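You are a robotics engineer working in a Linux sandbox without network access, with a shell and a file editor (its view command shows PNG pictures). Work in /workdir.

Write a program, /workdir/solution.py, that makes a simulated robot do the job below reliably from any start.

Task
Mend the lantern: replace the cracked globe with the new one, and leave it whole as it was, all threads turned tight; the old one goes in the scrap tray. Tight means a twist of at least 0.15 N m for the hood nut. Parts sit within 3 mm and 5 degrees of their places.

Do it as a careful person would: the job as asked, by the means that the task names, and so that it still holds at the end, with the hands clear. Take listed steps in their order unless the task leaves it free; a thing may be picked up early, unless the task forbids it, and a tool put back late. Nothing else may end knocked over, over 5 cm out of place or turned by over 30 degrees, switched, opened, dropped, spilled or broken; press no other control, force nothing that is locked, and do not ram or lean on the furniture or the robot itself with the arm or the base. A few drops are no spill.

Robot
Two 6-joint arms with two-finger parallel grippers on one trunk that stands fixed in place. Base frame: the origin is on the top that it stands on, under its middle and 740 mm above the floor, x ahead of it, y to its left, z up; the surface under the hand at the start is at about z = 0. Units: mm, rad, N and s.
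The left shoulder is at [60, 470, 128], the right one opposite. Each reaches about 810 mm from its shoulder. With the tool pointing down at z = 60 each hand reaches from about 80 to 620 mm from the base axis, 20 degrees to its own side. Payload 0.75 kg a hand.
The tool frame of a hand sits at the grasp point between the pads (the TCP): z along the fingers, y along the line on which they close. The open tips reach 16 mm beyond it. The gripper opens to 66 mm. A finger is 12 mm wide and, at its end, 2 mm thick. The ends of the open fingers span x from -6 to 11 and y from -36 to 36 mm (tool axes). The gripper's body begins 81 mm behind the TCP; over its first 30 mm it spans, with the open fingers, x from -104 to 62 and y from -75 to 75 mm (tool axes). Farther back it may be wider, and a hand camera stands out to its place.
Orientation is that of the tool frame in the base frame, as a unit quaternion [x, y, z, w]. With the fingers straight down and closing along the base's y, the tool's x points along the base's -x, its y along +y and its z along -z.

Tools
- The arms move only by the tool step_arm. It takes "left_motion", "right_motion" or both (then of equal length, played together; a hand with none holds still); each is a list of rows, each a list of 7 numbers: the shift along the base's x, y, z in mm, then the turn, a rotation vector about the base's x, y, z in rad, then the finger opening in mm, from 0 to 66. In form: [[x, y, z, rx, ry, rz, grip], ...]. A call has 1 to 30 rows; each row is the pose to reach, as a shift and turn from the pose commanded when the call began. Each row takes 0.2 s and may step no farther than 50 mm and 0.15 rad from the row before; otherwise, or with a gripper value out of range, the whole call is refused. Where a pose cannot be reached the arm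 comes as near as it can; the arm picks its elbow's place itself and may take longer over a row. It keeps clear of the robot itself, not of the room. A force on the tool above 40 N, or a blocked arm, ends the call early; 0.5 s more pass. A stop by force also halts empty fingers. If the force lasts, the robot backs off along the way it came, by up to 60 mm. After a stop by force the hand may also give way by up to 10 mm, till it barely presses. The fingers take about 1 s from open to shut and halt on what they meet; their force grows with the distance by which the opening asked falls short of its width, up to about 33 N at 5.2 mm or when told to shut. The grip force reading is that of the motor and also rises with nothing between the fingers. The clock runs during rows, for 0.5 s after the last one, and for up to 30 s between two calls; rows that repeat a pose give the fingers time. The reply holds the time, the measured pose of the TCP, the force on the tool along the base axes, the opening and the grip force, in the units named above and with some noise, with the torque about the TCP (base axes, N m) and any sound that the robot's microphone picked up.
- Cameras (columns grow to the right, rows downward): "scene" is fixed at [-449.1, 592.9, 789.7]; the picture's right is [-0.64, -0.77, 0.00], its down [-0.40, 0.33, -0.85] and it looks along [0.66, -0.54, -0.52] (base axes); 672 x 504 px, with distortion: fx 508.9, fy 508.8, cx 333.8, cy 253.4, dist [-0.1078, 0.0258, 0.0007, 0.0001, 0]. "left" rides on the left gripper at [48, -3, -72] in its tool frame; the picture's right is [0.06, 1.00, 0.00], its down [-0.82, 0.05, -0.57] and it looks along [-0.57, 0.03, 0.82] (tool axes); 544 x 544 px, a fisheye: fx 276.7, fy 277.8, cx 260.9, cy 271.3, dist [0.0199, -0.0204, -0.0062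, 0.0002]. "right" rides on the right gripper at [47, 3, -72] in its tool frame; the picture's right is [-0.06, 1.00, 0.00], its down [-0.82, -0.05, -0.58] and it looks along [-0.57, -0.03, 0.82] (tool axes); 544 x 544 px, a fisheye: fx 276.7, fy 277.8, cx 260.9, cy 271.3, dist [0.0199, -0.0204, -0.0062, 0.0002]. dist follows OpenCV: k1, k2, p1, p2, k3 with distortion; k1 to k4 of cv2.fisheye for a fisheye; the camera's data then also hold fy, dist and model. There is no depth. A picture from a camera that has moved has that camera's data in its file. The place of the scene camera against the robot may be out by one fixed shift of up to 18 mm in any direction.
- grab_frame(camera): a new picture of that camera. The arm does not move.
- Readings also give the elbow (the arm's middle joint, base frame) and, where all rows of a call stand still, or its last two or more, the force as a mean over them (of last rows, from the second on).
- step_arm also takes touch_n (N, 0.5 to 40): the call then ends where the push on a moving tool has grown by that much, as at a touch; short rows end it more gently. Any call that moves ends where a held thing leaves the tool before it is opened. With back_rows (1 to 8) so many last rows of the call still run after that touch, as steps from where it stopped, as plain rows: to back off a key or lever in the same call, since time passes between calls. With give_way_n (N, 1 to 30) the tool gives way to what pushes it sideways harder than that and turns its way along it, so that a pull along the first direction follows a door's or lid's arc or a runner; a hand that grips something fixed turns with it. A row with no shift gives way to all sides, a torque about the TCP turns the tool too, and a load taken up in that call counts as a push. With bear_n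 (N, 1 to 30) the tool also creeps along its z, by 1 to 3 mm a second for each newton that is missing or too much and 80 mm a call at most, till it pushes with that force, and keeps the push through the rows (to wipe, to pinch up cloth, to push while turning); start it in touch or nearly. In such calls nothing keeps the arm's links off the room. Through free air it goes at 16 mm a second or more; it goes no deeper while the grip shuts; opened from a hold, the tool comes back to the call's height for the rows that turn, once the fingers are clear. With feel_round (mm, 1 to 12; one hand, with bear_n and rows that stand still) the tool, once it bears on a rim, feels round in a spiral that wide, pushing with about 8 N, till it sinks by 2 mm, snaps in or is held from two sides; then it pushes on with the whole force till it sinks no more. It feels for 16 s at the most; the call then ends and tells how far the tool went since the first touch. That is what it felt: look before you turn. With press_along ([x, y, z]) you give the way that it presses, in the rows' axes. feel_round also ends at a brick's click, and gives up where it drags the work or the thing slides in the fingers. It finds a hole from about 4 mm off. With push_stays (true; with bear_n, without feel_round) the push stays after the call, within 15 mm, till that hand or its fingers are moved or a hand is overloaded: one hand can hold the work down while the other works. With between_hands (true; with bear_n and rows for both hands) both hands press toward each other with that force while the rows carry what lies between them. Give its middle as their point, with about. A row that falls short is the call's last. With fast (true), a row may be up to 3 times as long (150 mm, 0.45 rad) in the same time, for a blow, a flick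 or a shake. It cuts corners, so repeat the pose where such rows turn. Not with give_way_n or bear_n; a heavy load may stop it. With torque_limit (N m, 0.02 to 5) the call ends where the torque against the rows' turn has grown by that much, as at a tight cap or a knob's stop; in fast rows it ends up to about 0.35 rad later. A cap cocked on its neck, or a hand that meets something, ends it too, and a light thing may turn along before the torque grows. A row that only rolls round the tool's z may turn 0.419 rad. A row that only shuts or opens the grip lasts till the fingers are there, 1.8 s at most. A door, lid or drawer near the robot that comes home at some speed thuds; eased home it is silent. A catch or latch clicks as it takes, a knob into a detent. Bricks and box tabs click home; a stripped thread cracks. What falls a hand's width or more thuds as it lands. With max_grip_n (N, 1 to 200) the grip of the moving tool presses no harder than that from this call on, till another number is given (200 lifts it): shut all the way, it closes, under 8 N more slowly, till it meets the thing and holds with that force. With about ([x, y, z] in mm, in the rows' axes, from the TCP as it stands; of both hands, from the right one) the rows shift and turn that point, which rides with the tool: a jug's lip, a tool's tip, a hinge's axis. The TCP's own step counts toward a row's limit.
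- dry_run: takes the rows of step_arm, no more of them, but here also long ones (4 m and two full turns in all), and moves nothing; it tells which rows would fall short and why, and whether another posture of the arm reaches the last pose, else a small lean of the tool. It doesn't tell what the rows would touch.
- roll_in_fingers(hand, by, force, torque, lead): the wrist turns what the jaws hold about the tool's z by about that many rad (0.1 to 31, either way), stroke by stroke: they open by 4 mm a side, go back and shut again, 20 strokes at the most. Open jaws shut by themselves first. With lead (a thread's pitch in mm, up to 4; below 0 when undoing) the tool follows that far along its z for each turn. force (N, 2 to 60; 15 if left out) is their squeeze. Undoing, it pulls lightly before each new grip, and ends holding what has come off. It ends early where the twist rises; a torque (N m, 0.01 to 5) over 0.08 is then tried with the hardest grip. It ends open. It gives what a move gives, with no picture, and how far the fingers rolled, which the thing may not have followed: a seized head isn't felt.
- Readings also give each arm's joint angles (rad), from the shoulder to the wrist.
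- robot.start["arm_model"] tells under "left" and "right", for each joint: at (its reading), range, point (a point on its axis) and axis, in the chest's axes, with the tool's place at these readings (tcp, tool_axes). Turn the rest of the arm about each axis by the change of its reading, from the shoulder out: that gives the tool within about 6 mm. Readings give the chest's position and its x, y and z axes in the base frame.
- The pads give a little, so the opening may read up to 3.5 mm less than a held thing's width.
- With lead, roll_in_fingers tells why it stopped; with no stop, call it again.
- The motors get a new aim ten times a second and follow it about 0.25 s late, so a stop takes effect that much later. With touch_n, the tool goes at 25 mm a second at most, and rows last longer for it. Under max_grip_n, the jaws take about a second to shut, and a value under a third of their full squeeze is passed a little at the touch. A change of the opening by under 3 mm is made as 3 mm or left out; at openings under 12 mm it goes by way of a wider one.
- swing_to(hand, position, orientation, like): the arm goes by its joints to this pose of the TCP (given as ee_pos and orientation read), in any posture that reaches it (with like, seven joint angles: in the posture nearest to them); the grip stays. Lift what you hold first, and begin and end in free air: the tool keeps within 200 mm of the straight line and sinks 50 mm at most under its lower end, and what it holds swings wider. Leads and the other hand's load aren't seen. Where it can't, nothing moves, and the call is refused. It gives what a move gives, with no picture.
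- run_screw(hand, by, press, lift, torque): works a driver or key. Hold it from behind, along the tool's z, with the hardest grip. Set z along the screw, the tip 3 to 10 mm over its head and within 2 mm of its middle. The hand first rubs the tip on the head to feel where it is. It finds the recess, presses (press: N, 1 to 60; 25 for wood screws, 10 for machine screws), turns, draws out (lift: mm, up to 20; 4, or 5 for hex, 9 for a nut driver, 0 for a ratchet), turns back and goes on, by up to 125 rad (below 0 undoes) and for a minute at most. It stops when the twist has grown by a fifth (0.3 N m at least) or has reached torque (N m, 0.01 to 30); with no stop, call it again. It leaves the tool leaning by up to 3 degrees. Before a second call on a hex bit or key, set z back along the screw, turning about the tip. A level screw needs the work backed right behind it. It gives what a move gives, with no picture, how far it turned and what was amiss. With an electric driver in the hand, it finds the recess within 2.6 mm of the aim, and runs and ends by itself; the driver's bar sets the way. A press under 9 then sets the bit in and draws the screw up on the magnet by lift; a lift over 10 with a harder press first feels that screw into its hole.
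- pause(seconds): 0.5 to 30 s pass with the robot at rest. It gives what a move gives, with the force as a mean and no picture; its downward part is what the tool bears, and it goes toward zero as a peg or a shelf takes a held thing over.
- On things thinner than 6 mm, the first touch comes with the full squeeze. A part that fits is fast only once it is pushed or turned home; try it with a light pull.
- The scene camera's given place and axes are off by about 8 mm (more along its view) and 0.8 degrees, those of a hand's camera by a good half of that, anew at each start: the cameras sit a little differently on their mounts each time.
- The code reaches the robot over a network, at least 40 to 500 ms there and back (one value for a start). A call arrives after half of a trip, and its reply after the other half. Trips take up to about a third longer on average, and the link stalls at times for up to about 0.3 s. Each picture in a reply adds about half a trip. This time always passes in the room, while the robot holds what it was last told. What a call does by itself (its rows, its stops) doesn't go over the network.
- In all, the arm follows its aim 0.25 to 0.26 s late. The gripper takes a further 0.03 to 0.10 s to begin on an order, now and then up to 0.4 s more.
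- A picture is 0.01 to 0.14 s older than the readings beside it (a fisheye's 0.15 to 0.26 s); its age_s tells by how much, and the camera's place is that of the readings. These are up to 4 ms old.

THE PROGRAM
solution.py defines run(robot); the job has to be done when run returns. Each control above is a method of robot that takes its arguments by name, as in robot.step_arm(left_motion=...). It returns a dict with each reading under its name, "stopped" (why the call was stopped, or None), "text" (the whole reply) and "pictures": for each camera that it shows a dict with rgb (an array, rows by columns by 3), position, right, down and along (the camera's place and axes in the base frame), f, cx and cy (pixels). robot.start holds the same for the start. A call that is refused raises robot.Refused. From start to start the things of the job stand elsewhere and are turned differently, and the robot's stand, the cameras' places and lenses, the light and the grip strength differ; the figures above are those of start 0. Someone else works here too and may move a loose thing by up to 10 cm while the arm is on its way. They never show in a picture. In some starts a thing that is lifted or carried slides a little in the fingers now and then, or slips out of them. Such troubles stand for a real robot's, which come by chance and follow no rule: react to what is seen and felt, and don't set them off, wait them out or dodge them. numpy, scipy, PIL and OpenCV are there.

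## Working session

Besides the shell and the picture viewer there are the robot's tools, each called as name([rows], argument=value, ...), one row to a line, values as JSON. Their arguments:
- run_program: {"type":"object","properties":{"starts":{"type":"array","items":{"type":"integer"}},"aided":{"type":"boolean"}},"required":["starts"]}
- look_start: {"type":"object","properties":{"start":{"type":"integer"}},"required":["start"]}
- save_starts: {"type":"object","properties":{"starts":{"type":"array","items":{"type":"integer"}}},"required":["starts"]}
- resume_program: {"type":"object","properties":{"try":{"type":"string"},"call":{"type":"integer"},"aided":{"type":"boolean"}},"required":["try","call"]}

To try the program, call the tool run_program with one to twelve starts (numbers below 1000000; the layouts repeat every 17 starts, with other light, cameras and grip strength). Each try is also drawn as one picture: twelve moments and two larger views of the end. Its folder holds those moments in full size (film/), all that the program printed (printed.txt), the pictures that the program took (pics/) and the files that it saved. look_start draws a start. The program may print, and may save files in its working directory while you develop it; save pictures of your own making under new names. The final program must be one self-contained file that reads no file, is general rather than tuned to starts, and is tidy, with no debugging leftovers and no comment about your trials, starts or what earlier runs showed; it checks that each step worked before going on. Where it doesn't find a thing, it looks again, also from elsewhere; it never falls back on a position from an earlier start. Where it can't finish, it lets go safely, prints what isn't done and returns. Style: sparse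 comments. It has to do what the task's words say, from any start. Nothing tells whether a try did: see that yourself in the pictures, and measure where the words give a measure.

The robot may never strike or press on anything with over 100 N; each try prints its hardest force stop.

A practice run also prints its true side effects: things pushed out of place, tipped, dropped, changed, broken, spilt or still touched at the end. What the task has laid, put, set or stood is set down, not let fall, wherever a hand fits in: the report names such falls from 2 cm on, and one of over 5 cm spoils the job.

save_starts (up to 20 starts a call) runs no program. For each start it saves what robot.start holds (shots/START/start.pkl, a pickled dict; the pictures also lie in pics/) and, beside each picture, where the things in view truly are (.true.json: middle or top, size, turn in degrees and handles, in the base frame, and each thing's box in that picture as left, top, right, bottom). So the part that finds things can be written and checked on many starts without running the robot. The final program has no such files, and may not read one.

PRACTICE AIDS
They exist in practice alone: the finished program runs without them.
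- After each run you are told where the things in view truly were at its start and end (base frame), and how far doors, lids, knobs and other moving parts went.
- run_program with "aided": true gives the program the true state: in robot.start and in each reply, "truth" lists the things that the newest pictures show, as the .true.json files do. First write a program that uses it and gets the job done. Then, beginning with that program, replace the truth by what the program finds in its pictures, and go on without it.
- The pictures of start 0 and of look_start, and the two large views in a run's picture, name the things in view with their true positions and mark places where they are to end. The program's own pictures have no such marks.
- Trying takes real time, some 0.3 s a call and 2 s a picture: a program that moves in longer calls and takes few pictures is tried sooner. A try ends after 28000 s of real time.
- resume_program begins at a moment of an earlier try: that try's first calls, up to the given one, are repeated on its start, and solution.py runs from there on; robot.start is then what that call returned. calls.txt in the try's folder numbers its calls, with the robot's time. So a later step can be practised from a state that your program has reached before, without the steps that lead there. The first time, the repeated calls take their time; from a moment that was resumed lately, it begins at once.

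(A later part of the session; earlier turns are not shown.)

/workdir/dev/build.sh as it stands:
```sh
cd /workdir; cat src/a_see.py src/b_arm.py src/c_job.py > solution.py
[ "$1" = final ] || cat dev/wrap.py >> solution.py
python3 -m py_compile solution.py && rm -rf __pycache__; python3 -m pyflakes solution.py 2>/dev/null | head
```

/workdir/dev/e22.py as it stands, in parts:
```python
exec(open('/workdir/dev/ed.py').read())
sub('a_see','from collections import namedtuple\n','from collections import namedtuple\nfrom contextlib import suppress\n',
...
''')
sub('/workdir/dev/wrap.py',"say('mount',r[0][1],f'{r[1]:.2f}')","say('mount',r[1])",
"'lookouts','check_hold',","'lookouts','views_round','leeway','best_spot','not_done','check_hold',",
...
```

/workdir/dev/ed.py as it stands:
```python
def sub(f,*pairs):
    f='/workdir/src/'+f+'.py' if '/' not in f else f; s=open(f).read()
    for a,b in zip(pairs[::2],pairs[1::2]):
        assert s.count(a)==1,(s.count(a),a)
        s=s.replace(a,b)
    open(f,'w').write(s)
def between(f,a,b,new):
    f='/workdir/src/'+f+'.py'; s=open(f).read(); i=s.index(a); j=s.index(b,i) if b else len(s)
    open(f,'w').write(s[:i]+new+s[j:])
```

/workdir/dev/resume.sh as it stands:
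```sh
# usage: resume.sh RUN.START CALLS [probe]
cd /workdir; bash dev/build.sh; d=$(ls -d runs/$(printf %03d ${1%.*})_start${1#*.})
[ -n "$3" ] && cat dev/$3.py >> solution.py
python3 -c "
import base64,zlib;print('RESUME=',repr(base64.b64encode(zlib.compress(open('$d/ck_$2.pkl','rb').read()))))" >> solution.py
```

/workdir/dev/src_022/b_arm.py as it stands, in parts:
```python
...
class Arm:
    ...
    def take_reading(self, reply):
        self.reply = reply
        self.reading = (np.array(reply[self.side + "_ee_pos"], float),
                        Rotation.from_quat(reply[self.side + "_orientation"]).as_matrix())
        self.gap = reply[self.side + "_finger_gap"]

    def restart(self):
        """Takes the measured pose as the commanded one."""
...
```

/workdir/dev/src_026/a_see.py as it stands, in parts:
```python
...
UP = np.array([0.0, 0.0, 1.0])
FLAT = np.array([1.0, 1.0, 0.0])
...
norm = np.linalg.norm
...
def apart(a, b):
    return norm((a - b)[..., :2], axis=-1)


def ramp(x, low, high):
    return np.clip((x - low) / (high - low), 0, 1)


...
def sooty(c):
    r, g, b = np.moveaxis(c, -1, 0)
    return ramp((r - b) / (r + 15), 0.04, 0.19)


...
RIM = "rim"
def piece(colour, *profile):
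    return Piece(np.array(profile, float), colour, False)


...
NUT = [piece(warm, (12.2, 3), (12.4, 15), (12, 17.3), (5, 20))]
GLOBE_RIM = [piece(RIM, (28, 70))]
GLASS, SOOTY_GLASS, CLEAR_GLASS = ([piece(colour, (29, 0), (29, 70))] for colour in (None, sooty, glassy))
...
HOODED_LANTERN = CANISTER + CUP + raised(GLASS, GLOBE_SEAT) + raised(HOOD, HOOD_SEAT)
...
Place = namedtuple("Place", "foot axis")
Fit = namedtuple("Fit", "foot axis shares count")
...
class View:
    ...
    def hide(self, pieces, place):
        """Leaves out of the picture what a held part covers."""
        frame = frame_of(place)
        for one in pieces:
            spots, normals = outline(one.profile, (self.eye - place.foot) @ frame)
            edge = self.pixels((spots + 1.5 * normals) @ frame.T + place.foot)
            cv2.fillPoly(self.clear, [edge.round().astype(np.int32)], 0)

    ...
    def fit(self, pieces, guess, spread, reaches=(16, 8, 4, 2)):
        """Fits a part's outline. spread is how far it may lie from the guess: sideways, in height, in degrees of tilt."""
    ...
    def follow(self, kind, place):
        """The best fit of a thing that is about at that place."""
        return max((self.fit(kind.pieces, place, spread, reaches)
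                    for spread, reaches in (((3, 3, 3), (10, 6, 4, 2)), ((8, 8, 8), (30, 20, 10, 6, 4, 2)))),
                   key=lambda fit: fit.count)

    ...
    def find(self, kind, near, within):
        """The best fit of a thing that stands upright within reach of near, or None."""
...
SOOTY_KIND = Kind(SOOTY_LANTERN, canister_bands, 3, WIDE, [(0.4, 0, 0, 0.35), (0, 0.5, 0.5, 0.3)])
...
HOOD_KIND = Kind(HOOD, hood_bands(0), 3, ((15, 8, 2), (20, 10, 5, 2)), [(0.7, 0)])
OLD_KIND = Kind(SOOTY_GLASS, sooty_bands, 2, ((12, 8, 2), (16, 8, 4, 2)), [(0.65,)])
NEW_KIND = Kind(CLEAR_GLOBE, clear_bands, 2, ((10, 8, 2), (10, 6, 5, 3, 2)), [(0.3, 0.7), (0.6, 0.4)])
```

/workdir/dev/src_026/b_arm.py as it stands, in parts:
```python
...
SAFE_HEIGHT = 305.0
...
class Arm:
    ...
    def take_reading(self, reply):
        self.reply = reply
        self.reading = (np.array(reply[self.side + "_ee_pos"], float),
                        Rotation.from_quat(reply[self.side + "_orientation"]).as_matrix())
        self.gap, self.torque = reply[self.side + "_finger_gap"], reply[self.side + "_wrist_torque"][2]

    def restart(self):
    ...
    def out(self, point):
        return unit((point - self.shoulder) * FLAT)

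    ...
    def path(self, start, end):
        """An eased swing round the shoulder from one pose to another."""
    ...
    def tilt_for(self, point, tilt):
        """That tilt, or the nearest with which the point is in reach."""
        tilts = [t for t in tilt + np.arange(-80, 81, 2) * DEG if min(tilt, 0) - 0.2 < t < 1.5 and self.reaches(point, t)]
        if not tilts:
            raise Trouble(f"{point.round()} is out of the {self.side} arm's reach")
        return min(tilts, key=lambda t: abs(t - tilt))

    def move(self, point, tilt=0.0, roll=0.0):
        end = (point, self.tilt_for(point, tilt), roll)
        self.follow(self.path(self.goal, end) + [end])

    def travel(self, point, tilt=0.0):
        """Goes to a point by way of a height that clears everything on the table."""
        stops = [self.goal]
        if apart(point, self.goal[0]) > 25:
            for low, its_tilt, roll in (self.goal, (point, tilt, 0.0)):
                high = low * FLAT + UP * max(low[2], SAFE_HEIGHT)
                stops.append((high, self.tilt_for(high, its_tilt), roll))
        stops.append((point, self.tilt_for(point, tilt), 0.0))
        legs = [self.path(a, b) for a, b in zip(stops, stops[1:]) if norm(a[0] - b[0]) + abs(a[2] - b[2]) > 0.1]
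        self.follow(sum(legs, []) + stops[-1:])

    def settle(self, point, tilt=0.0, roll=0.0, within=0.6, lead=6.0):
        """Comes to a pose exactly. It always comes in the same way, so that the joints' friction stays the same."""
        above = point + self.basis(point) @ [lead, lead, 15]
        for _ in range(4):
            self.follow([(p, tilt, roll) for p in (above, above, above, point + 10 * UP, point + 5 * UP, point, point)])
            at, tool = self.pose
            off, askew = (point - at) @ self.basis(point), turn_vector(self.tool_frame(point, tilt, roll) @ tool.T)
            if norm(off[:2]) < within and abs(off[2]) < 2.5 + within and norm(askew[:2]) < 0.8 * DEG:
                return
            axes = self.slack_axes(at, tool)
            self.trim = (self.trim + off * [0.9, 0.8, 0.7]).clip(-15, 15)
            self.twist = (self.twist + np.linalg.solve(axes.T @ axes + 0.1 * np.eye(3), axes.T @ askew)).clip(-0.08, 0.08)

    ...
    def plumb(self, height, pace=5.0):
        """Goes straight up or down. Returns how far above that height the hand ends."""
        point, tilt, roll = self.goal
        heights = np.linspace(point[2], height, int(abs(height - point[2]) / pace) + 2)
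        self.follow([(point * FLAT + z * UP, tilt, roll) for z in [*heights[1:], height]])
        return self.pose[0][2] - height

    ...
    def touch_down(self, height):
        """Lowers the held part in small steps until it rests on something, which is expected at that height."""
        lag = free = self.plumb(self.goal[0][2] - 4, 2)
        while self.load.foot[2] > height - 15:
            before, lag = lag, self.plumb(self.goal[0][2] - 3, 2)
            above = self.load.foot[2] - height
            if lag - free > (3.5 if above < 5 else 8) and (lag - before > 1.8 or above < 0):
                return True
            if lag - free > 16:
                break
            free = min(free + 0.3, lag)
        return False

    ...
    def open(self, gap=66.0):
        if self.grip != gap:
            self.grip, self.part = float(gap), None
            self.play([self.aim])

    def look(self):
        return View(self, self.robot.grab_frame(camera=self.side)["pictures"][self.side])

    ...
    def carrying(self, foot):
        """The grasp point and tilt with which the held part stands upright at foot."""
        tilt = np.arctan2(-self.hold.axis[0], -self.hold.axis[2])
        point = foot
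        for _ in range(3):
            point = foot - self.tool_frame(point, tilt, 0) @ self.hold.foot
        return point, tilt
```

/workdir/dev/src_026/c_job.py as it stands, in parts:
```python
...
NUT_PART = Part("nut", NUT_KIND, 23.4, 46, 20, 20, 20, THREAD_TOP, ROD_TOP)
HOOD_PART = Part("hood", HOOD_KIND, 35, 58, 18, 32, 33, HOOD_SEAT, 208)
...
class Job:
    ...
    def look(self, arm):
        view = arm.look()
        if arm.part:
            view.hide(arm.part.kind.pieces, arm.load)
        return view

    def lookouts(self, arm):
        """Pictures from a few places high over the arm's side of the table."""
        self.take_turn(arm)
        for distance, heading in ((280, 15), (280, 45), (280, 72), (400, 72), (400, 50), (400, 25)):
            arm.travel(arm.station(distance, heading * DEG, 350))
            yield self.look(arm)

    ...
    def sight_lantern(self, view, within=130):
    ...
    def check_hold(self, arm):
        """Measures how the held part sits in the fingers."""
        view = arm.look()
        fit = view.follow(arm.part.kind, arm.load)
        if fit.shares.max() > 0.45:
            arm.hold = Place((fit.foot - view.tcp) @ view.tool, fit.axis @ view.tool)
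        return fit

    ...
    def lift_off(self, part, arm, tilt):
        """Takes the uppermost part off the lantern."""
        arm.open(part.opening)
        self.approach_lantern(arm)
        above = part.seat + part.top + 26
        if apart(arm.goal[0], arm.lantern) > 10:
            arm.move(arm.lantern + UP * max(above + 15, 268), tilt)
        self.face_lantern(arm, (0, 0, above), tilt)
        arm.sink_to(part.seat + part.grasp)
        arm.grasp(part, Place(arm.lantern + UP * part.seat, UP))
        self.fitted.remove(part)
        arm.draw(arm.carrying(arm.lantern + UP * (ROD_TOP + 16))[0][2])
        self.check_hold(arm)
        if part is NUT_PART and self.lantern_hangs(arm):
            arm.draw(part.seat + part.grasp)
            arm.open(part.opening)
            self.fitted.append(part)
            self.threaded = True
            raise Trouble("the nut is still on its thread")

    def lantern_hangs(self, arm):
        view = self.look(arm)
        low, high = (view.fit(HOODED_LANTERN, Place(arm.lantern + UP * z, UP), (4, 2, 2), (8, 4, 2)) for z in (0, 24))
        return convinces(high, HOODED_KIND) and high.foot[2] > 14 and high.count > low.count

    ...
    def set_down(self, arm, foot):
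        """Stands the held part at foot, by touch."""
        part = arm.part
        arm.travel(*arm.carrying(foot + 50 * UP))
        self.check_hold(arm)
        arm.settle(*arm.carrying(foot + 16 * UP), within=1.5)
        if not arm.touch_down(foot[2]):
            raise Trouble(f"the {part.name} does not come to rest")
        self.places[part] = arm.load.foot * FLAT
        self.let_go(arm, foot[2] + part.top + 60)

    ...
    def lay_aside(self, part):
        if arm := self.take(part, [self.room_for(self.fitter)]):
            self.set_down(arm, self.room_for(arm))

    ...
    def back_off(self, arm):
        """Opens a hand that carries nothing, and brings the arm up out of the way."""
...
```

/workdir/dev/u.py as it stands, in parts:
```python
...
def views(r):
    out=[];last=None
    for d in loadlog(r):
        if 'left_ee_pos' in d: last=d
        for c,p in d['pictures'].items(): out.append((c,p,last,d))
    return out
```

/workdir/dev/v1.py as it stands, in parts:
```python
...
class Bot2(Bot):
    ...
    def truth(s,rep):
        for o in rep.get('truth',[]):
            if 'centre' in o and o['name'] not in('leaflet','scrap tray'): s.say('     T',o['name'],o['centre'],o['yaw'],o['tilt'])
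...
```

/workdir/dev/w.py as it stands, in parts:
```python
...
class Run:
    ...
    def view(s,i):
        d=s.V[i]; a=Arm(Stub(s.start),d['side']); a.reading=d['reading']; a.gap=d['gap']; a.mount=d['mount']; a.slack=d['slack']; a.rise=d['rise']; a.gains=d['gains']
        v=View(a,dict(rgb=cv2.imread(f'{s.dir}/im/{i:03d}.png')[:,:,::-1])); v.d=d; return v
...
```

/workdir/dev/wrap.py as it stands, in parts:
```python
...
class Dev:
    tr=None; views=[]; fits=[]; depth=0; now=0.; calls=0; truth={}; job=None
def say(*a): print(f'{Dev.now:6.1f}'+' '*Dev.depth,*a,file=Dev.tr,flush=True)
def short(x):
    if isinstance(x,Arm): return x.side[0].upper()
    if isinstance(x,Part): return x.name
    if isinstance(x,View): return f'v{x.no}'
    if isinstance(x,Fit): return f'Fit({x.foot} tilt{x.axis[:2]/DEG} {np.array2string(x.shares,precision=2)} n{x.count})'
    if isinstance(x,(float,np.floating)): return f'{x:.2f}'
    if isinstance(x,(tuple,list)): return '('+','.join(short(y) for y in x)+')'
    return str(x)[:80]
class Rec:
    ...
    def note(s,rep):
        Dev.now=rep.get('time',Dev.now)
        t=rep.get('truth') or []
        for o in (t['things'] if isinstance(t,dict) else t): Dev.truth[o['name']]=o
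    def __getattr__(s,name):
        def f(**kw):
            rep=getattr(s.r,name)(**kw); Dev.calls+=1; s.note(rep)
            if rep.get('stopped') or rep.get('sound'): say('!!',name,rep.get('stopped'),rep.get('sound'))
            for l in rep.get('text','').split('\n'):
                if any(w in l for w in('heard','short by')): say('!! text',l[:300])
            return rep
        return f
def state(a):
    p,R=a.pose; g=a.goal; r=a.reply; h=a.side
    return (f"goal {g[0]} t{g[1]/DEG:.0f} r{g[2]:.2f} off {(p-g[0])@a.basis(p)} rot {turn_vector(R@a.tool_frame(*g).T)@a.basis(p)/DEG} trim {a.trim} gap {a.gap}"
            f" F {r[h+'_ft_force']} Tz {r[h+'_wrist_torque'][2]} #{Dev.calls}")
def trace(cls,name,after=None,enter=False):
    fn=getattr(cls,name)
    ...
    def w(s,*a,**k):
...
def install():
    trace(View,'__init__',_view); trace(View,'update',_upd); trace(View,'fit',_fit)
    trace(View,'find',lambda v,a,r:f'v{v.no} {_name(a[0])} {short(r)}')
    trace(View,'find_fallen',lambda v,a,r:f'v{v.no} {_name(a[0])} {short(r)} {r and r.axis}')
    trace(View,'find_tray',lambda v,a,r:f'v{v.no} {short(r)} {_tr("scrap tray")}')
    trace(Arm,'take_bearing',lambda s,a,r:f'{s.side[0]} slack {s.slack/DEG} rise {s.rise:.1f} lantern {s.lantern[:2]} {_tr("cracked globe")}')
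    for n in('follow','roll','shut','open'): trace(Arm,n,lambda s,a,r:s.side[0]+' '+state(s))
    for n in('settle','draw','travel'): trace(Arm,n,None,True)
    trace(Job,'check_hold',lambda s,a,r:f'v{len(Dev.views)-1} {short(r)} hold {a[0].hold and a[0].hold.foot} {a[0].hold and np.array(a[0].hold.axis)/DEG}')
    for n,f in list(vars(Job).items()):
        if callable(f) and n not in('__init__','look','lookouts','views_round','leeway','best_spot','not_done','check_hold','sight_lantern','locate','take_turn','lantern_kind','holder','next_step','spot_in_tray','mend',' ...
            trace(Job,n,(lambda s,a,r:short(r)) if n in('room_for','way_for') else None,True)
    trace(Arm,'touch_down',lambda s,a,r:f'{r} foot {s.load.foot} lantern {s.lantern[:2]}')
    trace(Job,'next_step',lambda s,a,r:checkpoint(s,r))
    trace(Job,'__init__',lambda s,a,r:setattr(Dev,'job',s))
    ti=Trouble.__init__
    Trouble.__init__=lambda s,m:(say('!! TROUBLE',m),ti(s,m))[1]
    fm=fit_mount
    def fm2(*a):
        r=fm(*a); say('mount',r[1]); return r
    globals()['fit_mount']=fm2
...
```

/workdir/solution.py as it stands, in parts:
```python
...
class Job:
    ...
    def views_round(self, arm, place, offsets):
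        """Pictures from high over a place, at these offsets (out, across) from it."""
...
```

View /workdir/view/a.png

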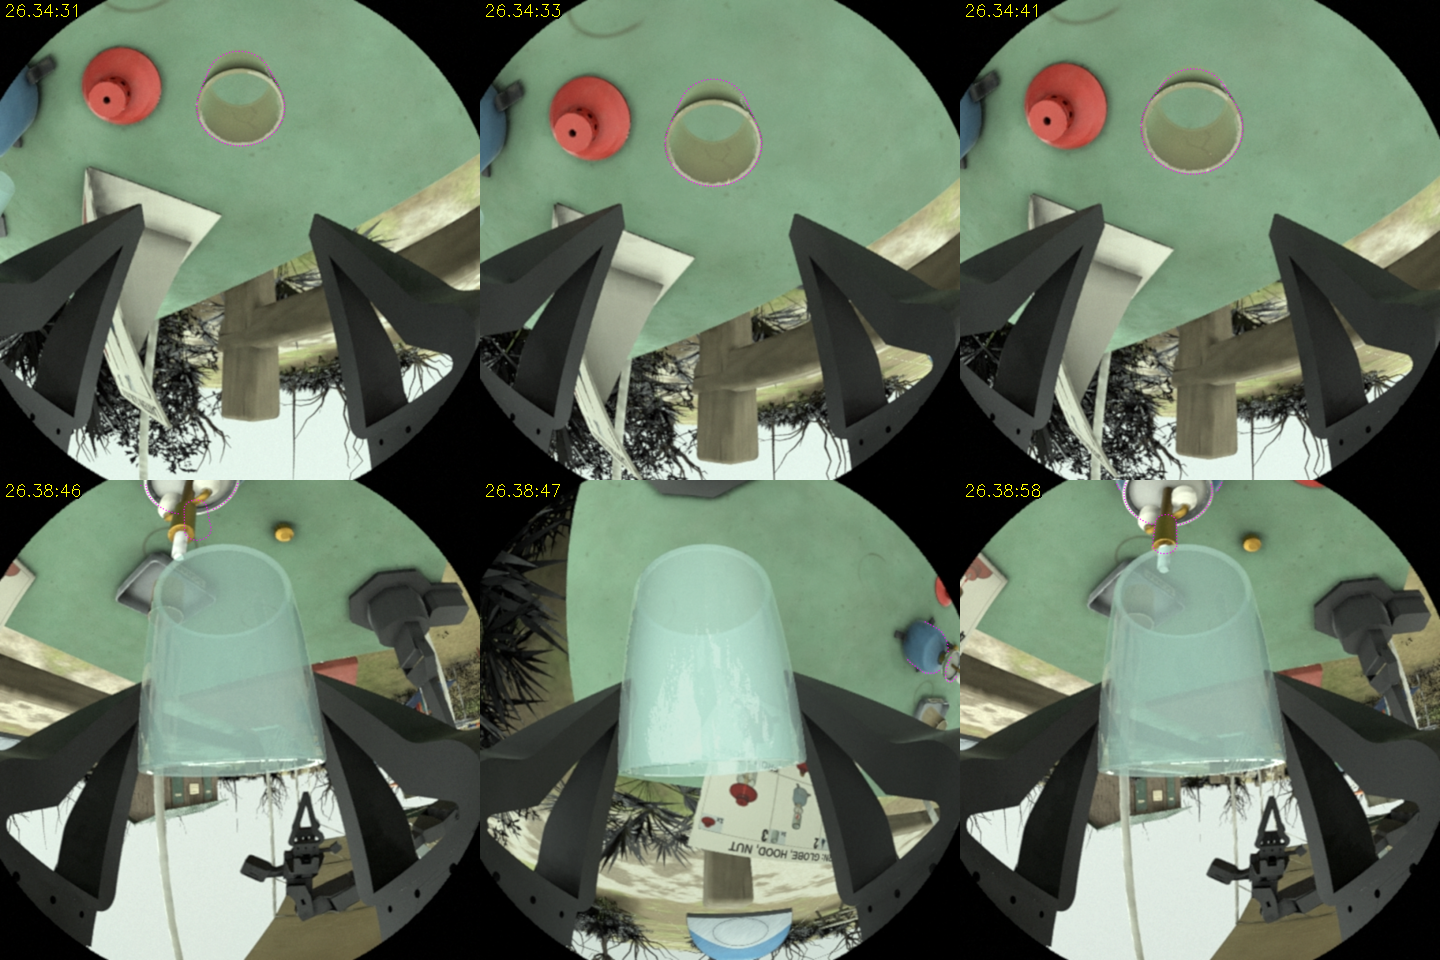

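```bash
cd /workdir && cat > dev/p30.py <<'E'
NUT_PART.force=200; HOOD_PART.force=200
def _m(self):
    try:
        self.lay_aside(NUT_PART); self.lay_aside(HOOD_PART)
    except Trouble as t: print(t)
Job.mend=_m
E
bash dev/resume.sh 26.37 139 p30
```

```text
(no output)
```

resume_program(try="026_start37", call=139, aided=true)

```text
start 37: the program ran to its end; ended at 251 s after 15 calls; force stops 0; side effects: none; picture: runs/027_start37/film.png
truly, at the start (base frame, mm): canister lantern middle [298.0, -46.0, 118.0], turned -130.0 degrees; new globe middle [354.0, -288.0, 35.0], turned -108.0 degrees; lantern hood middle [288.0, -37.0, 206.0], turned -130.0 degrees; hood nut middle [288.0, -37.0, 232.0], turned -130.0 degrees; cracked globe middle [288.0, -37.0, 159.0], turned -130.0 degrees; scrap tray top [229.0, 198.0, 4.0], turned -95.0 degrees
truly, at the end (base frame, mm): canister lantern middle [289.0, -78.0, 118.0], turned -121.0 degrees; new globe middle [354.0, -288.0, 35.0], turned -108.0 degrees; lantern hood middle [277.0, -71.0, 206.0], turned -121.0 degrees; hood nut middle [198.0, -474.0, 10.0], turned -170.0 degrees; cracked globe middle [277.0, -71.0, 159.0], turned -121.0 degrees; scrap tray top [229.0, 198.0, 4.0], turned -95.0 degrees; leaflet middle [579.0, -417.0, 133.0], turned -74.0 degrees; scrap tray middle [229.0, 198.0, 14.0], turned -95.0 degrees
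the nut slipped out of the right hand
Not done: the cracked globe is not in the scrap tray; the new globe is not on the lantern; the nut is not on the lantern; the nut is not tightened; the lantern is not back in its place.
sim 250 real 29 calls 154 views 4
```

```bash
cd /workdir && python3 - <<'E'
import sys; sys.argv=['x']
exec(open('dev/w.py').read())
import re
def at(r,pat):
    R=Run(r); out=[]
    for l in open(R.dir+'/trace.txt'):
        if re.search(pat,l) and '>' not in l:
            t=float(l.split()[0]); out.append(max(i for i,d in enumerate(R.V) if d['time']<=t+0.06))
    return out
for s in (40,42,41,46): print(s,at(f'26.{s}','seated nut'),at(f'26.{s}',' there '))
E
python3 dev/w.py 3,480,122,0,300 26.43:19 26.40:-1 26.46:60
```

```text
40 [64, 76] [32]
42 [72, 83] [32]
41 [71, 82] [39]
46 [89, 100] [36]
```

```bash
cd /workdir && python3 dev/w.py 4,400,122,0,300 26.43:19 26.40:64,76,75 26.42:72,83 26.46:89,100 26.40:32 26.42:32 26.41:39 26.46:36
```

```text
(no output)
```

View /workdir/view/a.png

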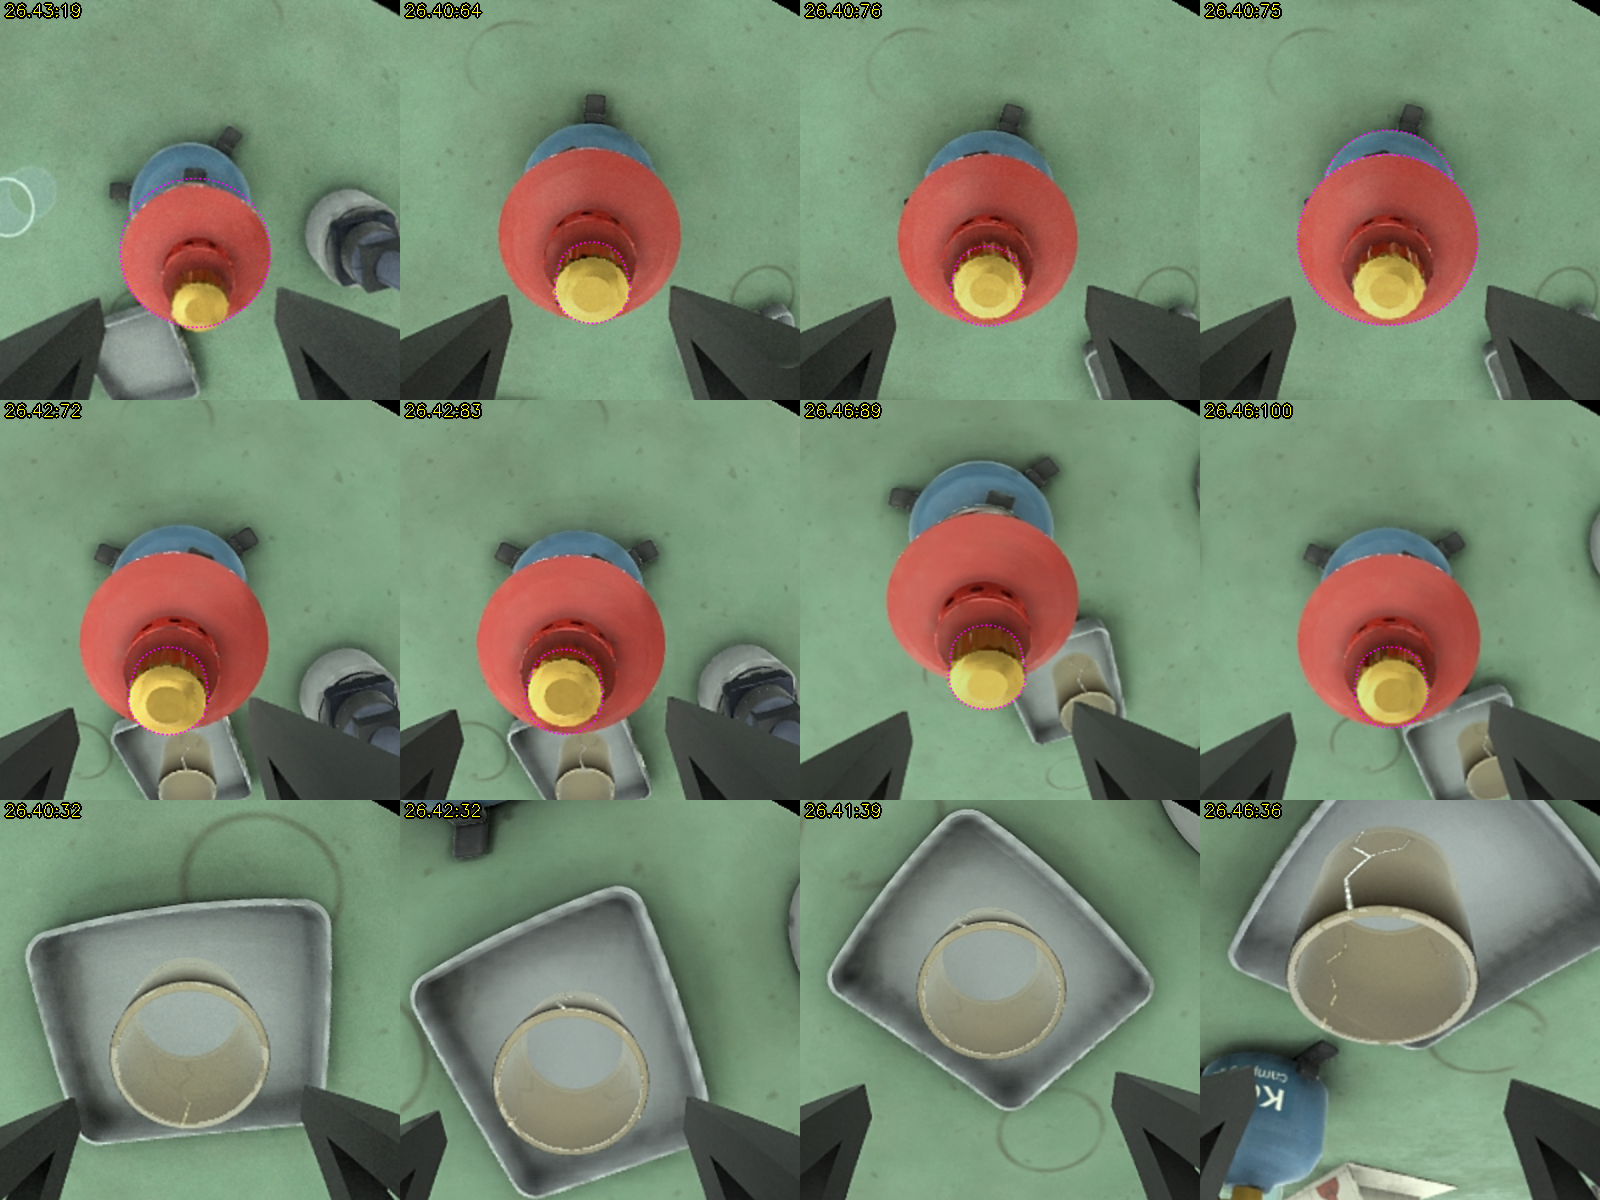

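```bash
cd /workdir && cat > dev/e1.py <<'E'
import sys; sys.argv=['x']
exec(open('/workdir/dev/w.py').read())
R=Run('26.34'); v=R.view(33)
for nm,(x,y) in dict(table=(340,130),single=(265,102),single2=(265,94),double=(265,185),side=(228,160),rim=(265,116),rim2=(265,208),tab2=(265,80),tab3=(265,222),hole=(265,130)).items():
    c=v.image[y-1:y+2,x-1:x+2].mean((0,1)); r,g,b=c; print(nm,c.round(),'(r-b)',round((r-b)/(r+15),3),'g-r',round((g-r)/(g+5),3), 'r/b',round(r/b,3))
import re
NT=[piece(brass,(12.2,16),(12,17.3),(5,20))]
for s in (46,41,38,40,42,47,49,45,50):
    R=Run(f'26.{s}'); out=[]
    for l in open(R.dir+'/trace.txt'):
        if 'seated nut' in l and '>' not in l:
            t=float(l.split()[0]); i=max(i for i,d in enumerate(R.V) if d['time']<=t+0.06); v=R.view(i)
            g=v.d['fits'][-1][1][0]*FLAT
            h=v.fit(HOODED_LANTERN,Place(g,UP),(4,0.7,0.05),(12,6,4,2)); 
            f=v.fit(NT,Place(h.foot+225*UP,UP),(1,6,0.5),(10,6,4,2))
            out.append(f'{f.foot-h.foot} {f.shares}')
    print(s,*out)
E
python3 dev/e1.py
```

```text
table [128. 164. 132.] (r-b) -0.027 g-r 0.211 r/b 0.971
single [119. 136. 101.] (r-b) 0.136 g-r 0.119 r/b 1.181
single2 [135. 156. 117.] (r-b) 0.121 g-r 0.133 r/b 1.156
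double [128. 135.  98.] (r-b) 0.214 g-r 0.047 r/b 1.314
side [127. 140. 103.] (r-b) 0.171 g-r 0.092 r/b 1.237
rim [161. 166. 128.] (r-b) 0.185 g-r 0.03 r/b 1.253
rim2 [158. 163. 136.] (r-b) 0.126 g-r 0.028 r/b 1.16
tab2 [130. 165. 134.] (r-b) -0.023 g-r 0.203 r/b 0.975
tab3 [128. 165. 132.] (r-b) -0.031 g-r 0.218 r/b 0.967
hole [129. 161. 129.] (r-b) -0.005 g-r 0.196 r/b 0.995
46 [ -1.79  -1.74 229.73] [0.48] [  0.32   2.3  219.9 ] [0.77]
41 [ -0.15   1.01 225.83] [0.94] [ -0.21   0.82 219.91] [0.86]
38 [ -0.81   0.64 227.67] [0.73] [  0.2   -0.73 220.81] [0.96]
40 [  0.39   1.2  226.24] [0.92] [  0.69   1.82 220.83] [0.91]
42 [  0.54   0.5  225.95] [0.94] [  0.62   0.64 220.29] [0.88]
47 [ -1.1   -1.18 228.79] [0.75] [  0.22   1.93 220.06] [0.69]
49 [ -0.26   0.65 226.95] [0.92] [ -0.06   1.31 221.23] [0.98]
45 [  0.3    0.95 226.84] [0.86] [  0.1    0.67 221.51] [0.88]
50 [ -0.05  -0.   227.93] [0.58] [  0.38   1.48 221.12] [0.95]
```

```bash
cd /workdir && ls runs | grep -E "^02[36]" | tr '\n' ' '; ls runs/023_start17/im | wc -l; cat > dev/e2.py <<'E'
import sys; sys.argv=['x']
exec(open('/workdir/dev/w.py').read())
import glob
items=[]
for d in sorted(glob.glob('/workdir/runs/02[36]_start*')):
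    r=f"{int(d.split('/')[-1][:3])}.{d.split('start')[1]}"
    try: R=Run(r)
    except Exception as e: continue
    n=0
    for i,dd in enumerate(R.V):
        t=dd['truth'].get('cracked globe')
        if t and t[0][2]<42 and not dd['held'] and apart(np.array(t[0]),dd['reading'][0])<150 and n<6:
            items.append((r,i,R,np.array(t[0],float))); n+=1
print(len(items))
def test(lo,hi):
    def s2(c):
        r, g, b = np.moveaxis(c, -1, 0)
        return ramp((r - b) / (r + 15), lo, hi)
    sooty.__code__=eval(f'lambda c: ramp((c[...,0]-c[...,2])/(c[...,0]+15),{lo},{hi})').__code__
    out=[]
    for r,i,R,t in items:
        v=R.view(i); f=v.find(OLD_KIND,t*FLAT+[4,3,0],130)
        out.append(f'{r}:{i} z{v.tcp[2]:.0f} '+('None' if not f else f'{f.shares[0]:.2f} {(f.foot+35*f.axis-t).round().astype(int)}'))
    return out
for row in zip(test(.04,.19),test(.02,.12),test(.03,.14)): print(row[0].ljust(38),*[x.split(' ',2)[2].ljust(22) for x in row[1:]])
E
python3 dev/e2.py
```

```text
023_start17 023_start18 023_start19 023_start20 023_start21 023_start22 023_start24 023_start26 023_start27 023_start29 023_start31 023_start33 026_start34 026_start37 026_start38 026_start40 026_start41 026_start42 026_start43 026_start45 026_start46 026_start47 026_start49 026_start50 76
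34
23.17:32 z120 None                     None                   None                  
23.18:34 z112 None                     None                   None                  
23.19:33 z122 None                     0.72 [1 2 0]           0.72 [1 1 0]          
23.20:33 z113 None                     None                   None                  
23.21:33 z122 None                     0.65 [-1  2  0]        0.65 [-1  2  0]       
23.22:32 z135 None                     0.74 [-4  7  0]        0.73 [-4  7  0]       
23.24:33 z140 0.76 [ 0  6 -1]          0.76 [-1  5  0]        0.76 [0 5 0]          
23.26:33 z128 None                     None                   None                  
23.27:34 z126 None                     0.66 [1 4 0]           0.65 [1 4 0]          
23.31:34 z126 None                     None                   0.66 [-3 -1  0]       
23.33:32 z122 None                     0.69 [ 0 -4  1]        None                  
26.34:31 z176 None                     0.73 [ 4  3 -3]        0.72 [ 5  3 -3]       
26.34:32 z308 0.73 [ 6  3 -3]          0.87 [ 5  2 -1]        0.85 [ 5  3 -1]       
26.34:33 z150 None                     0.69 [ 4  3 -1]        0.70 [ 4  3 -1]       
26.34:34 z301 0.79 [ 1  4 -6]          0.89 [ 0  3 -5]        0.85 [ 0  3 -4]       
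26.34:35 z149 None                     0.69 [ 4  2 -1]        0.70 [ 4  2 -1]       
26.34:36 z302 0.89 [11 -3 -9]          0.96 [ 9 -2 -4]        0.92 [10 -2 -6]       
26.38:37 z123 None                     None                   None                  
26.40:32 z122 None                     0.77 [-4  4  2]        0.81 [-4  6  1]       
26.40:33 z311 0.90 [ 3  5 10]          1.00 [ 3  5 10]        0.98 [ 3  5 10]       
26.40:34 z150 0.91 [3 6 5]             0.98 [3 5 5]           0.95 [3 5 5]          
26.41:39 z148 0.86 [ 0  7 -1]          0.93 [ 0  6 -1]        0.92 [ 0  7 -1]       
26.41:40 z311 0.90 [-6 -5  8]          0.90 [-7 -5  7]        0.90 [-6 -5  8]       
26.41:41 z150 0.74 [-6 -4  2]          0.80 [-6 -4  2]        0.81 [-5 -5  2]       
26.42:32 z126 0.77 [ 4 -2 -2]          0.87 [ 4 -1 -2]        0.84 [ 4 -1 -2]       
26.42:33 z312 0.94 [ 4 -5  3]          0.94 [ 4 -5  3]        0.94 [ 4 -5  3]       
26.42:34 z153 0.87 [ 4  1 -2]          0.90 [ 4  0 -1]        0.88 [ 4  0 -2]       
26.45:32 z125 None                     0.78 [-3  5  1]        0.75 [-4  5  1]       
26.45:33 z311 0.77 [ -2 -13   7]       0.90 [ -2 -12   9]     0.90 [ -2 -13   8]    
26.45:34 z147 0.92 [-1 -7  1]          0.93 [-1 -7  1]        0.93 [-1 -7  1]       
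26.46:36 z127 None                     None                   None                  
26.47:36 z125 None                     None                   None                  
26.49:35 z123 None                     None                   None                  
26.50:34 z127 None                     0.73 [ 0 -5  1]        0.72 [ 1 -4  0]       
```

```bash
cd /workdir && python3 - <<'E'
s=open('dev/e2.py').read()
s=s.replace("for row in zip(","OLD_KIND=OLD_KIND._replace(needs=[(0.3,)])\nfor row in zip(").replace("test(.04,.19),test(.02,.12),test(.03,.14)","test(.02,.12),test(.01,.10)").replace("n<6","n<1")
s+='''
L=[]
for d in sorted(glob.glob('/workdir/runs/02[36]_start*')):
    r=f"{int(d.split('/')[-1][:3])}.{d.split('start')[1]}"; R=Run(r)
    for i,dd in enumerate(R.V):
        F=[f for f in dd['fits'] if f[0]=='SOOTY_LANTERN']
        if F: L.append((R,i,max(F,key=lambda f:f[3][3])))
print(len(L)); res=[]
for lo,hi in((.04,.19),(.02,.12)):
    sooty.__code__=eval(f'lambda c: ramp((c[...,0]-c[...,2])/(c[...,0]+15),{lo},{hi})').__code__
    res.append([R.view(i).find(SOOTY_KIND,f[3][0]*FLAT+[2,2,0],130) for R,i,f in L[::2]])
print([sum(x is None for x in r) for r in res])
P=[(a,b) for a,b in zip(*res) if a and b]
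print(np.percentile([[a.shares[3],b.shares[3],norm(a.foot+200*a.axis-b.foot-200*b.axis)] for a,b in P],[0,10,50,90,100],axis=0))
'''
exec(s)
E
```

```text
21
23.17:32 z120 0.58 [-2  0  0]          0.60 [-2  0  0]       
23.18:34 z112 0.51 [-2  0  1]          0.56 [-2 -1  1]       
23.19:33 z122 0.72 [1 2 0]             0.68 [1 0 0]          
23.20:33 z113 0.40 [1 0 0]             0.51 [ 1 -5  2]       
23.21:33 z122 0.65 [-1  2  0]          0.67 [-1  2  0]       
23.22:32 z135 0.74 [-4  7  0]          0.75 [-4  7  0]       
23.24:33 z140 0.76 [-1  5  0]          0.76 [-1  5  0]       
23.26:33 z128 0.64 [ 2 -4  0]          0.63 [ 2 -5  0]       
23.27:34 z126 0.66 [1 4 0]             0.68 [1 4 0]          
23.31:34 z126 0.64 [-3 -1  0]          0.63 [-3 -1  0]       
23.33:32 z122 0.69 [ 0 -4  1]          0.70 [ 0 -4  1]       
26.34:31 z176 0.73 [ 4  3 -3]          0.72 [ 4  3 -3]       
26.38:37 z123 0.59 [-1  2  0]          0.59 [-1  2  0]       
26.40:32 z122 0.77 [-4  4  2]          0.74 [-4  3  2]       
26.41:39 z148 0.93 [ 0  6 -1]          0.88 [ 0  6 -1]       
26.42:32 z126 0.87 [ 4 -1 -2]          0.83 [ 4 -2 -2]       
26.45:32 z125 0.78 [-3  5  1]          0.76 [-3  5  1]       
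26.46:36 z127 0.63 [1 7 4]             0.67 [1 7 4]          
26.47:36 z125 0.64 [-6 -9  1]          0.65 [-6 -9  1]       
26.49:35 z123 0.62 [-2 -1  2]          0.62 [-2  0  2]       
26.50:34 z127 0.73 [ 0 -5  1]          0.72 [ 0 -5  1]       
72
[0, 0]
[[0.33 0.51 0.02]
 [0.37 0.59 0.05]
 [0.54 0.75 0.31]
 [0.68 0.89 1.41]
 [0.78 0.98 2.37]]
```

```bash
cd /workdir && python3 - <<'E'
import glob,re
for d in sorted(glob.glob('runs/026_start*')):
    L=open(d+'/trace.txt').read().split('\n')
    for i,l in enumerate(L):
        if ' touch_down ' in l:
            S=[]; j=i-1
            while 'follow' in L[j]:
                m=re.search(r'goal \[(.*?)\].*off \[(.*?)\].*F \[(.*?)\]',L[j]); S.append((float(m[1].split()[2]),float(m[2].split()[2]),float(m[3].split(',')[2]))); j-=1
            S=S[::-1]; k=max([n for n in range(1,len(S)) if abs(S[n-1][0]-S[n][0]-4)<.15] or [0]); S=S[k:]
            print(d[-2:],l.split()[2][0],f'z{S[-1][0]:.0f}'.ljust(5),' '.join(f'{s[1]-S[0][1]:.0f}/{s[2]-S[0][2]:.0f}' for s in S[1:]))
E
```

```text
34 T z7    0/-0 -0/-0 -0/1 0/0 3/12 3/13 4/19 7/28
34 T z24   0/-1 1/1 1/1 1/-0 3/0 5/6 7/8
34 T z44   2/1 3/1 2/1 2/0 2/1 4/4 6/6
38 T z14   0/-1 0/-1 0/0 -1/0 2/6 4/10
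38 T z25   -0/0 -0/0 -1/-0 1/2 3/10 6/12
38 T z48   0/-0 0/-0 -0/-0 0/0 2/2 4/3
38 T z169  2/-2 4/1 4/2 4/1 2/1 4/2 6/4
38 T z218  0/-2 0/-0 1/-0 0/-1 1/-1 -0/-0 1/-0 3/1 6/2
38 T z241  -1/-0 -1/-0 -1/0 -2/-0 -2/-1 1/1 4/1
40 T z15   -0/1 -1/0 -1/1 1/6 3/12
40 T z24   -1/-0 -1/0 -1/0 0/3 2/10 2/11 5/20
40 T z49   2/-0 4/0 6/0 6/-0 7/3 10/3
40 T z168  0/1 0/1 -1/-0 -0/1 0/1 3/6 5/10
40 T z218  -1/-1 -0/-0 -1/-0 -0/-2 -0/-1 -1/-1 -0/-1 2/4 5/6
40 T z241  0/0 1/0 0/1 3/3 3/1 2/-1 5/4
41 T z10   0/-0 0/0 0/0 0/0 2/11 4/24
41 T z59   -1/1 1/1 2/1 3/3 6/5 9/5
41 T z168  -0/1 -0/1 1/1 2/1 2/1 3/1 4/4
41 T z219  2/-0 3/-3 2/-2 3/-0 3/-1 3/-1 2/-1 5/3 8/5
41 T z240  -1/1 -1/-0 -1/0 0/1 0/-0 1/3 4/5
42 T z14   1/1 0/0 0/1 0/0 3/3 5/7
42 T z26   -0/0 -1/0 0/1 2/10 2/8 2/12 5/22
42 T z45   0/0 1/0 2/0 3/1 3/1 3/1 4/5 7/8
42 T z175  1/-0 1/0 1/1 1/-2 2/0 2/1 5/8 8/10
42 T z219  -0/-0 -1/0 -1/-0 0/0 -0/-1 -1/0 -0/0 3/3 6/7
42 T z242  -0/2 -0/0 -0/1 -1/0 -0/0 2/5 5/7
45 T z10   0/1 0/0 0/5 3/12 3/15 4/18 7/36
45 T z26   1/0 1/-0 1/-0 2/3 3/11 5/19
45 T z50   1/0 3/0 5/1 5/0 7/1 9/2
45 T z165  -1/-0 -0/-2 -0/-0 -1/1 -0/0 0/2 3/9 6/10
45 T z219  0/1 -1/-0 0/0 -0/-0 -1/-1 -2/-1 -1/1 1/4 4/6
45 T z240  -0/-0 0/0 2/2 2/-0 1/1 4/4 7/8
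46 T z10   -0/0 -0/1 -0/-0 -1/1 1/4 3/9 3/13 5/15
46 T z24   -0/-1 -0/-1 -1/-0 0/0 2/6 3/7 6/16
46 T z57   0/-1 0/-1 -0/-1 2/1 4/4
46 T z173  0/-0 1/0 0/-1 1/-0 2/0 2/0 5/4
46 T z232  -0/0 2/2 4/4 8/5 10/7
46 T z235  1/1 4/0 7/3 10/4
46 T z217  -1/0 -1/2 -1/1 0/-0 0/0 -1/0 -1/1 -1/1 2/4 5/5
46 T z245  -0/-0 -0/-1 3/2 6/3 9/6
46 T z240  -0/-1 -1/-1 0/-0 -0/-1 0/-1 3/1 6/4
47 T z18   0/2 0/1 0/1 2/7 5/9
47 T z26   0/1 -0/1 -0/0 1/2 3/8 4/13
47 T z52   -0/0 -1/0 0/0 3/4 3/4 5/7
47 T z177  -0/-2 0/-1 0/-1 2/-1 2/-0 3/1 6/4
47 T z221  0/0 -0/1 -0/1 1/0 0/1 -1/0 0/0 3/0
47 T z246  0/1 4/3 6/4 9/5
47 T z240  1/2 -0/1 1/2 3/1 2/0 3/1 6/4
49 T z14   -1/-1 -1/-1 -1/0 1/8 2/10 4/13
49 T z30   1/1 1/1 1/1 3/4 5/8
49 T z53   2/-0 3/1 5/1 7/1 9/2
49 T z167  -0/2 -0/2 1/1 0/2 -1/-0 -1/1 1/5 4/8
49 T z219  2/1 4/4 2/-0 2/0 2/-2 2/-0 3/2 6/4 8/6
49 T z241  1/0 1/-0 2/0 4/2 3/1 3/2 6/4
50 T z14   -1/-0 0/-1 -1/-1 -1/3 2/10 3/13
50 T z27   0/-1 1/0 0/-1 1/2 4/8 5/11
50 T z54   3/0 2/0 4/1 7/1 10/1
50 T z170  0/1 0/1 1/1 1/1 3/2 2/1 5/6
50 T z221  0/0 2/1 1/-0 1/-0 0/-0 0/0 2/-1 4/1 6/3
50 T z241  0/-1 0/-1 1/1 4/0 7/4 6/0 6/0
```

```bash
cd /workdir && python3 - <<'E'
exec(open('dev/ed.py').read())
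sub('a_see','(r + 15), 0.04, 0.19)','(r + 15), 0.02, 0.12)',
 '(16, 8, 4, 2)), [(0.65,)])','(16, 8, 4, 2)), [(0.5,)])',
 'GLOBE_RIM = [piece(RIM, (28, 70))]','NUT_CROWN = [piece(brass, (12.2, 16), (12, 17.3), (5, 20))]\nGLOBE_RIM = [piece(RIM, (28, 70))]')
between('b_arm','    def travel(','    def settle(','''    def travel(self, point, tilt=0.0, over=SAFE_HEIGHT):
        """Goes to a point by way of a height that clears everything on the table."""
        end, rows = (point, self.tilt_for(point, tilt), 0.0), []
        if apart(point, self.goal[0]) <= 25:
            return self.move(*end)
        first, second = ((p * FLAT + UP * max(p[2], over), t, r) for p, t, r in (self.goal, end))
        first, second = ((p, self.tilt_for(p, t), r) for p, t, r in (first, second))
        if norm(first[0] - self.goal[0]) > 0.1:
            rows = self.path(self.goal, first)
        across, down = self.path(first, second), self.path(second, end)
        shared = min(4, len(across) // 2, len(down) // 2)
        corner = [(a[0] + d[0] - second[0], a[1] + d[1] - second[1], a[2]) for a, d in zip(across[-shared:], down)]
        self.follow(rows + across[:-shared] + corner + down[shared:] + [end])

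''')
sub('b_arm','''        self.gap, self.torque = reply[self.side + "_finger_gap"], reply[self.side + "_wrist_torque"][2]
''','''        self.gap = reply[self.side + "_finger_gap"]
        self.push, self.torque = reply[self.side + "_ft_force"][2], reply[self.side + "_wrist_torque"][2]
''','''        lag = free = self.plumb(self.goal[0][2] - 4, 2)
''','''        lag = free = self.plumb(self.goal[0][2] - 4, 2)
        idle = self.push
''','''            if lag - free > (3.5 if above < 5 else 8) and (lag - before > 1.8 or above < 0):
''','''            if self.push - idle > 9 or lag - free > (3.5 if above < 5 else 8) and (lag - before > 1.8 or above < 0):
''')
sub('c_job','''        view = arm.look()
        fit = view.follow(arm.part.kind, arm.load)
        if fit.shares.max() > 0.45:
            arm.hold = Place((fit.foot - view.tcp) @ view.tool, fit.axis @ view.tool)
        return fit
''','''        view = arm.look()
        fit = view.follow(arm.part.kind, arm.load)
        if fit.shares.max() > 0.45:
            arm.hold = Place((fit.foot - view.tcp) @ view.tool, fit.axis @ view.tool)
        view.hide(arm.part.kind.pieces, arm.load)
        return view
''','''        """Measures how the held part sits in the fingers."""''','''        """Measures how the held part sits in the fingers, and returns the picture."""''',
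'''        self.check_hold(arm)
        if part is NUT_PART and self.lantern_hangs(arm):''','''        if part is NUT_PART and self.lantern_hangs(self.check_hold(arm)):''',
'''    def lantern_hangs(self, arm):
        view = self.look(arm)
        low, high = (view.fit(HOODED_LANTERN, Place(arm.lantern + UP * z, UP), (4, 2, 2), (8, 4, 2)) for z in (0, 24))
''','''    def lantern_hangs(self, view):
        low, high = (view.fit(HOODED_LANTERN, Place(view.arm.lantern + UP * z, UP), (4, 2, 2), (8, 4, 2)) for z in (0, 24))
''','''        arm.travel(*arm.carrying(foot + 50 * UP))
        self.check_hold(arm)
        arm.settle''','''        arm.travel(*arm.carrying(foot + 40 * UP), over=SAFE_HEIGHT if apart(foot, arm.goal[0]) > 230 else arm.goal[0][2])
        self.check_hold(arm)
        arm.settle''',
'''                self.check_hold(arm)
                if part is not HOOD_PART:
                    self.sight_lantern(self.look(arm))
''','''                view = self.check_hold(arm)
                if part is not HOOD_PART:
                    self.sight_lantern(view)
''')
sub('dev/wrap.py' if 0 else '/workdir/dev/wrap.py',"f'v{len(Dev.views)-1} {short(r)} hold","f'v{len(Dev.views)-1} {short(Fit(*max(Dev.views[-1][\"fits\"],key=lambda f:f[3][3])[3]))} hold")
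E
cat > dev/p31.py <<'E'
def _m(self):
    try:
        self.lay_aside(NUT_PART); self.lay_aside(HOOD_PART)
    except Trouble as t:
        print(t)
        for a in self.arms: self.back_off(a)
        self.robot.pause(seconds=3)
        for a in self.arms:
            for v in self.lookouts(a): pass
Job.mend=_m
E
bash dev/resume.sh 26.37 139 p31
```

```text
(no output)
```

resume_program(try="026_start37", call=139, aided=true)

```text
start 37: the program ran to its end; ended at 337 s after 67 calls; force stops 0; side effects: none; picture: runs/028_start37/film.png
truly, at the start (base frame, mm): canister lantern middle [298.0, -46.0, 118.0], turned -130.0 degrees; new globe middle [354.0, -288.0, 35.0], turned -108.0 degrees; lantern hood middle [288.0, -37.0, 206.0], turned -130.0 degrees; hood nut middle [288.0, -37.0, 232.0], turned -130.0 degrees; cracked globe middle [288.0, -37.0, 159.0], turned -130.0 degrees; scrap tray top [229.0, 198.0, 4.0], turned -95.0 degrees
truly, at the end (base frame, mm): canister lantern middle [289.0, -78.0, 118.0], turned -121.0 degrees; new globe middle [354.0, -288.0, 35.0], turned -108.0 degrees; lantern hood middle [140.0, -168.0, 16.0], turned -108.0 degrees; hood nut middle [244.0, -236.0, 10.0], turned -81.0 degrees; cracked globe middle [277.0, -71.0, 159.0], turned -121.0 degrees; scrap tray top [229.0, 198.0, 4.0], turned -95.0 degrees; scrap tray middle [229.0, 198.0, 14.0], turned -95.0 degrees
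Not done: the cracked globe is not in the scrap tray; the new globe is not on the lantern; the hood is not on the lantern; the nut is not on the lantern; the nut is not tightened; the lantern is not back in its place.
sim 337 real 121 calls 206 views 7
```

```bash
cd /workdir && python3 - <<'E'
exec(open('dev/ed.py').read())
sub('/workdir/dev/wrap.py','''        def f(**kw):
            rep=getattr(s.r,name)(**kw); Dev.calls+=1; s.note(rep)
''','''        def f(**kw):
            if name=='step_arm' and Dev.drops:
                key=next(k for k in kw if k.endswith('_motion')); rows=kw[key]; arm=next(a for a in Dev.job.arms if a.side==key[:-7])
                if arm.part and arm.part.name==Dev.drops[0][0] and norm(rows[-1][:2])>90:
                    Dev.drops[0][2]-=1
                    if Dev.drops[0][2]<0:
                        k=int(Dev.drops.pop(0)[1]*len(rows)); g=min(66,arm.part.width+7)
                        s.r.step_arm(**{key:rows[:k]+[r[:6]+[g] for r in rows[k:k+3]]}); Dev.calls+=1
                        rep=s.r.step_arm(**{key:[[0,0,0,0,0,0,0]]}); Dev.calls+=1; s.note(rep); say('!! dropped at',rep[arm.side+'_ee_pos'])
                        return dict(rep,stopped='dev drop')
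            rep=getattr(s.r,name)(**kw); Dev.calls+=1; s.note(rep)
''','job=None\n','job=None; drops=[]\n')
E
cat > dev/p32.py <<'E'
def _r(self,part):
    self.robot.pause(seconds=3)
    for a in self.arms:
        for v in self.lookouts(a): pass
    t=Dev.truth[{'nut':'hood nut','hood':'lantern hood'}.get(part.name,part.name)]; p=np.array(t['centre'],float)*FLAT; print(t)
    a=min(self.arms,key=lambda a:apart(a.shoulder,p))
    for v in self.views_round(a,p,((-20,0),(-90,110))): pass
    raise KeyError('end')
Job.retrieve=_r
_run=run
def run(robot):
    rng=np.random.default_rng(int(abs(robot.start['right_ee_pos'][1]*1000+robot.start['left_ee_pos'][0]*10)))
    Dev.drops=[['nut',rng.uniform(0.05,0.55),0]]; print(Dev.drops); _run(robot)
E
bash dev/build.sh; cat dev/p32.py >> solution.py
```

```text
(no output)
```

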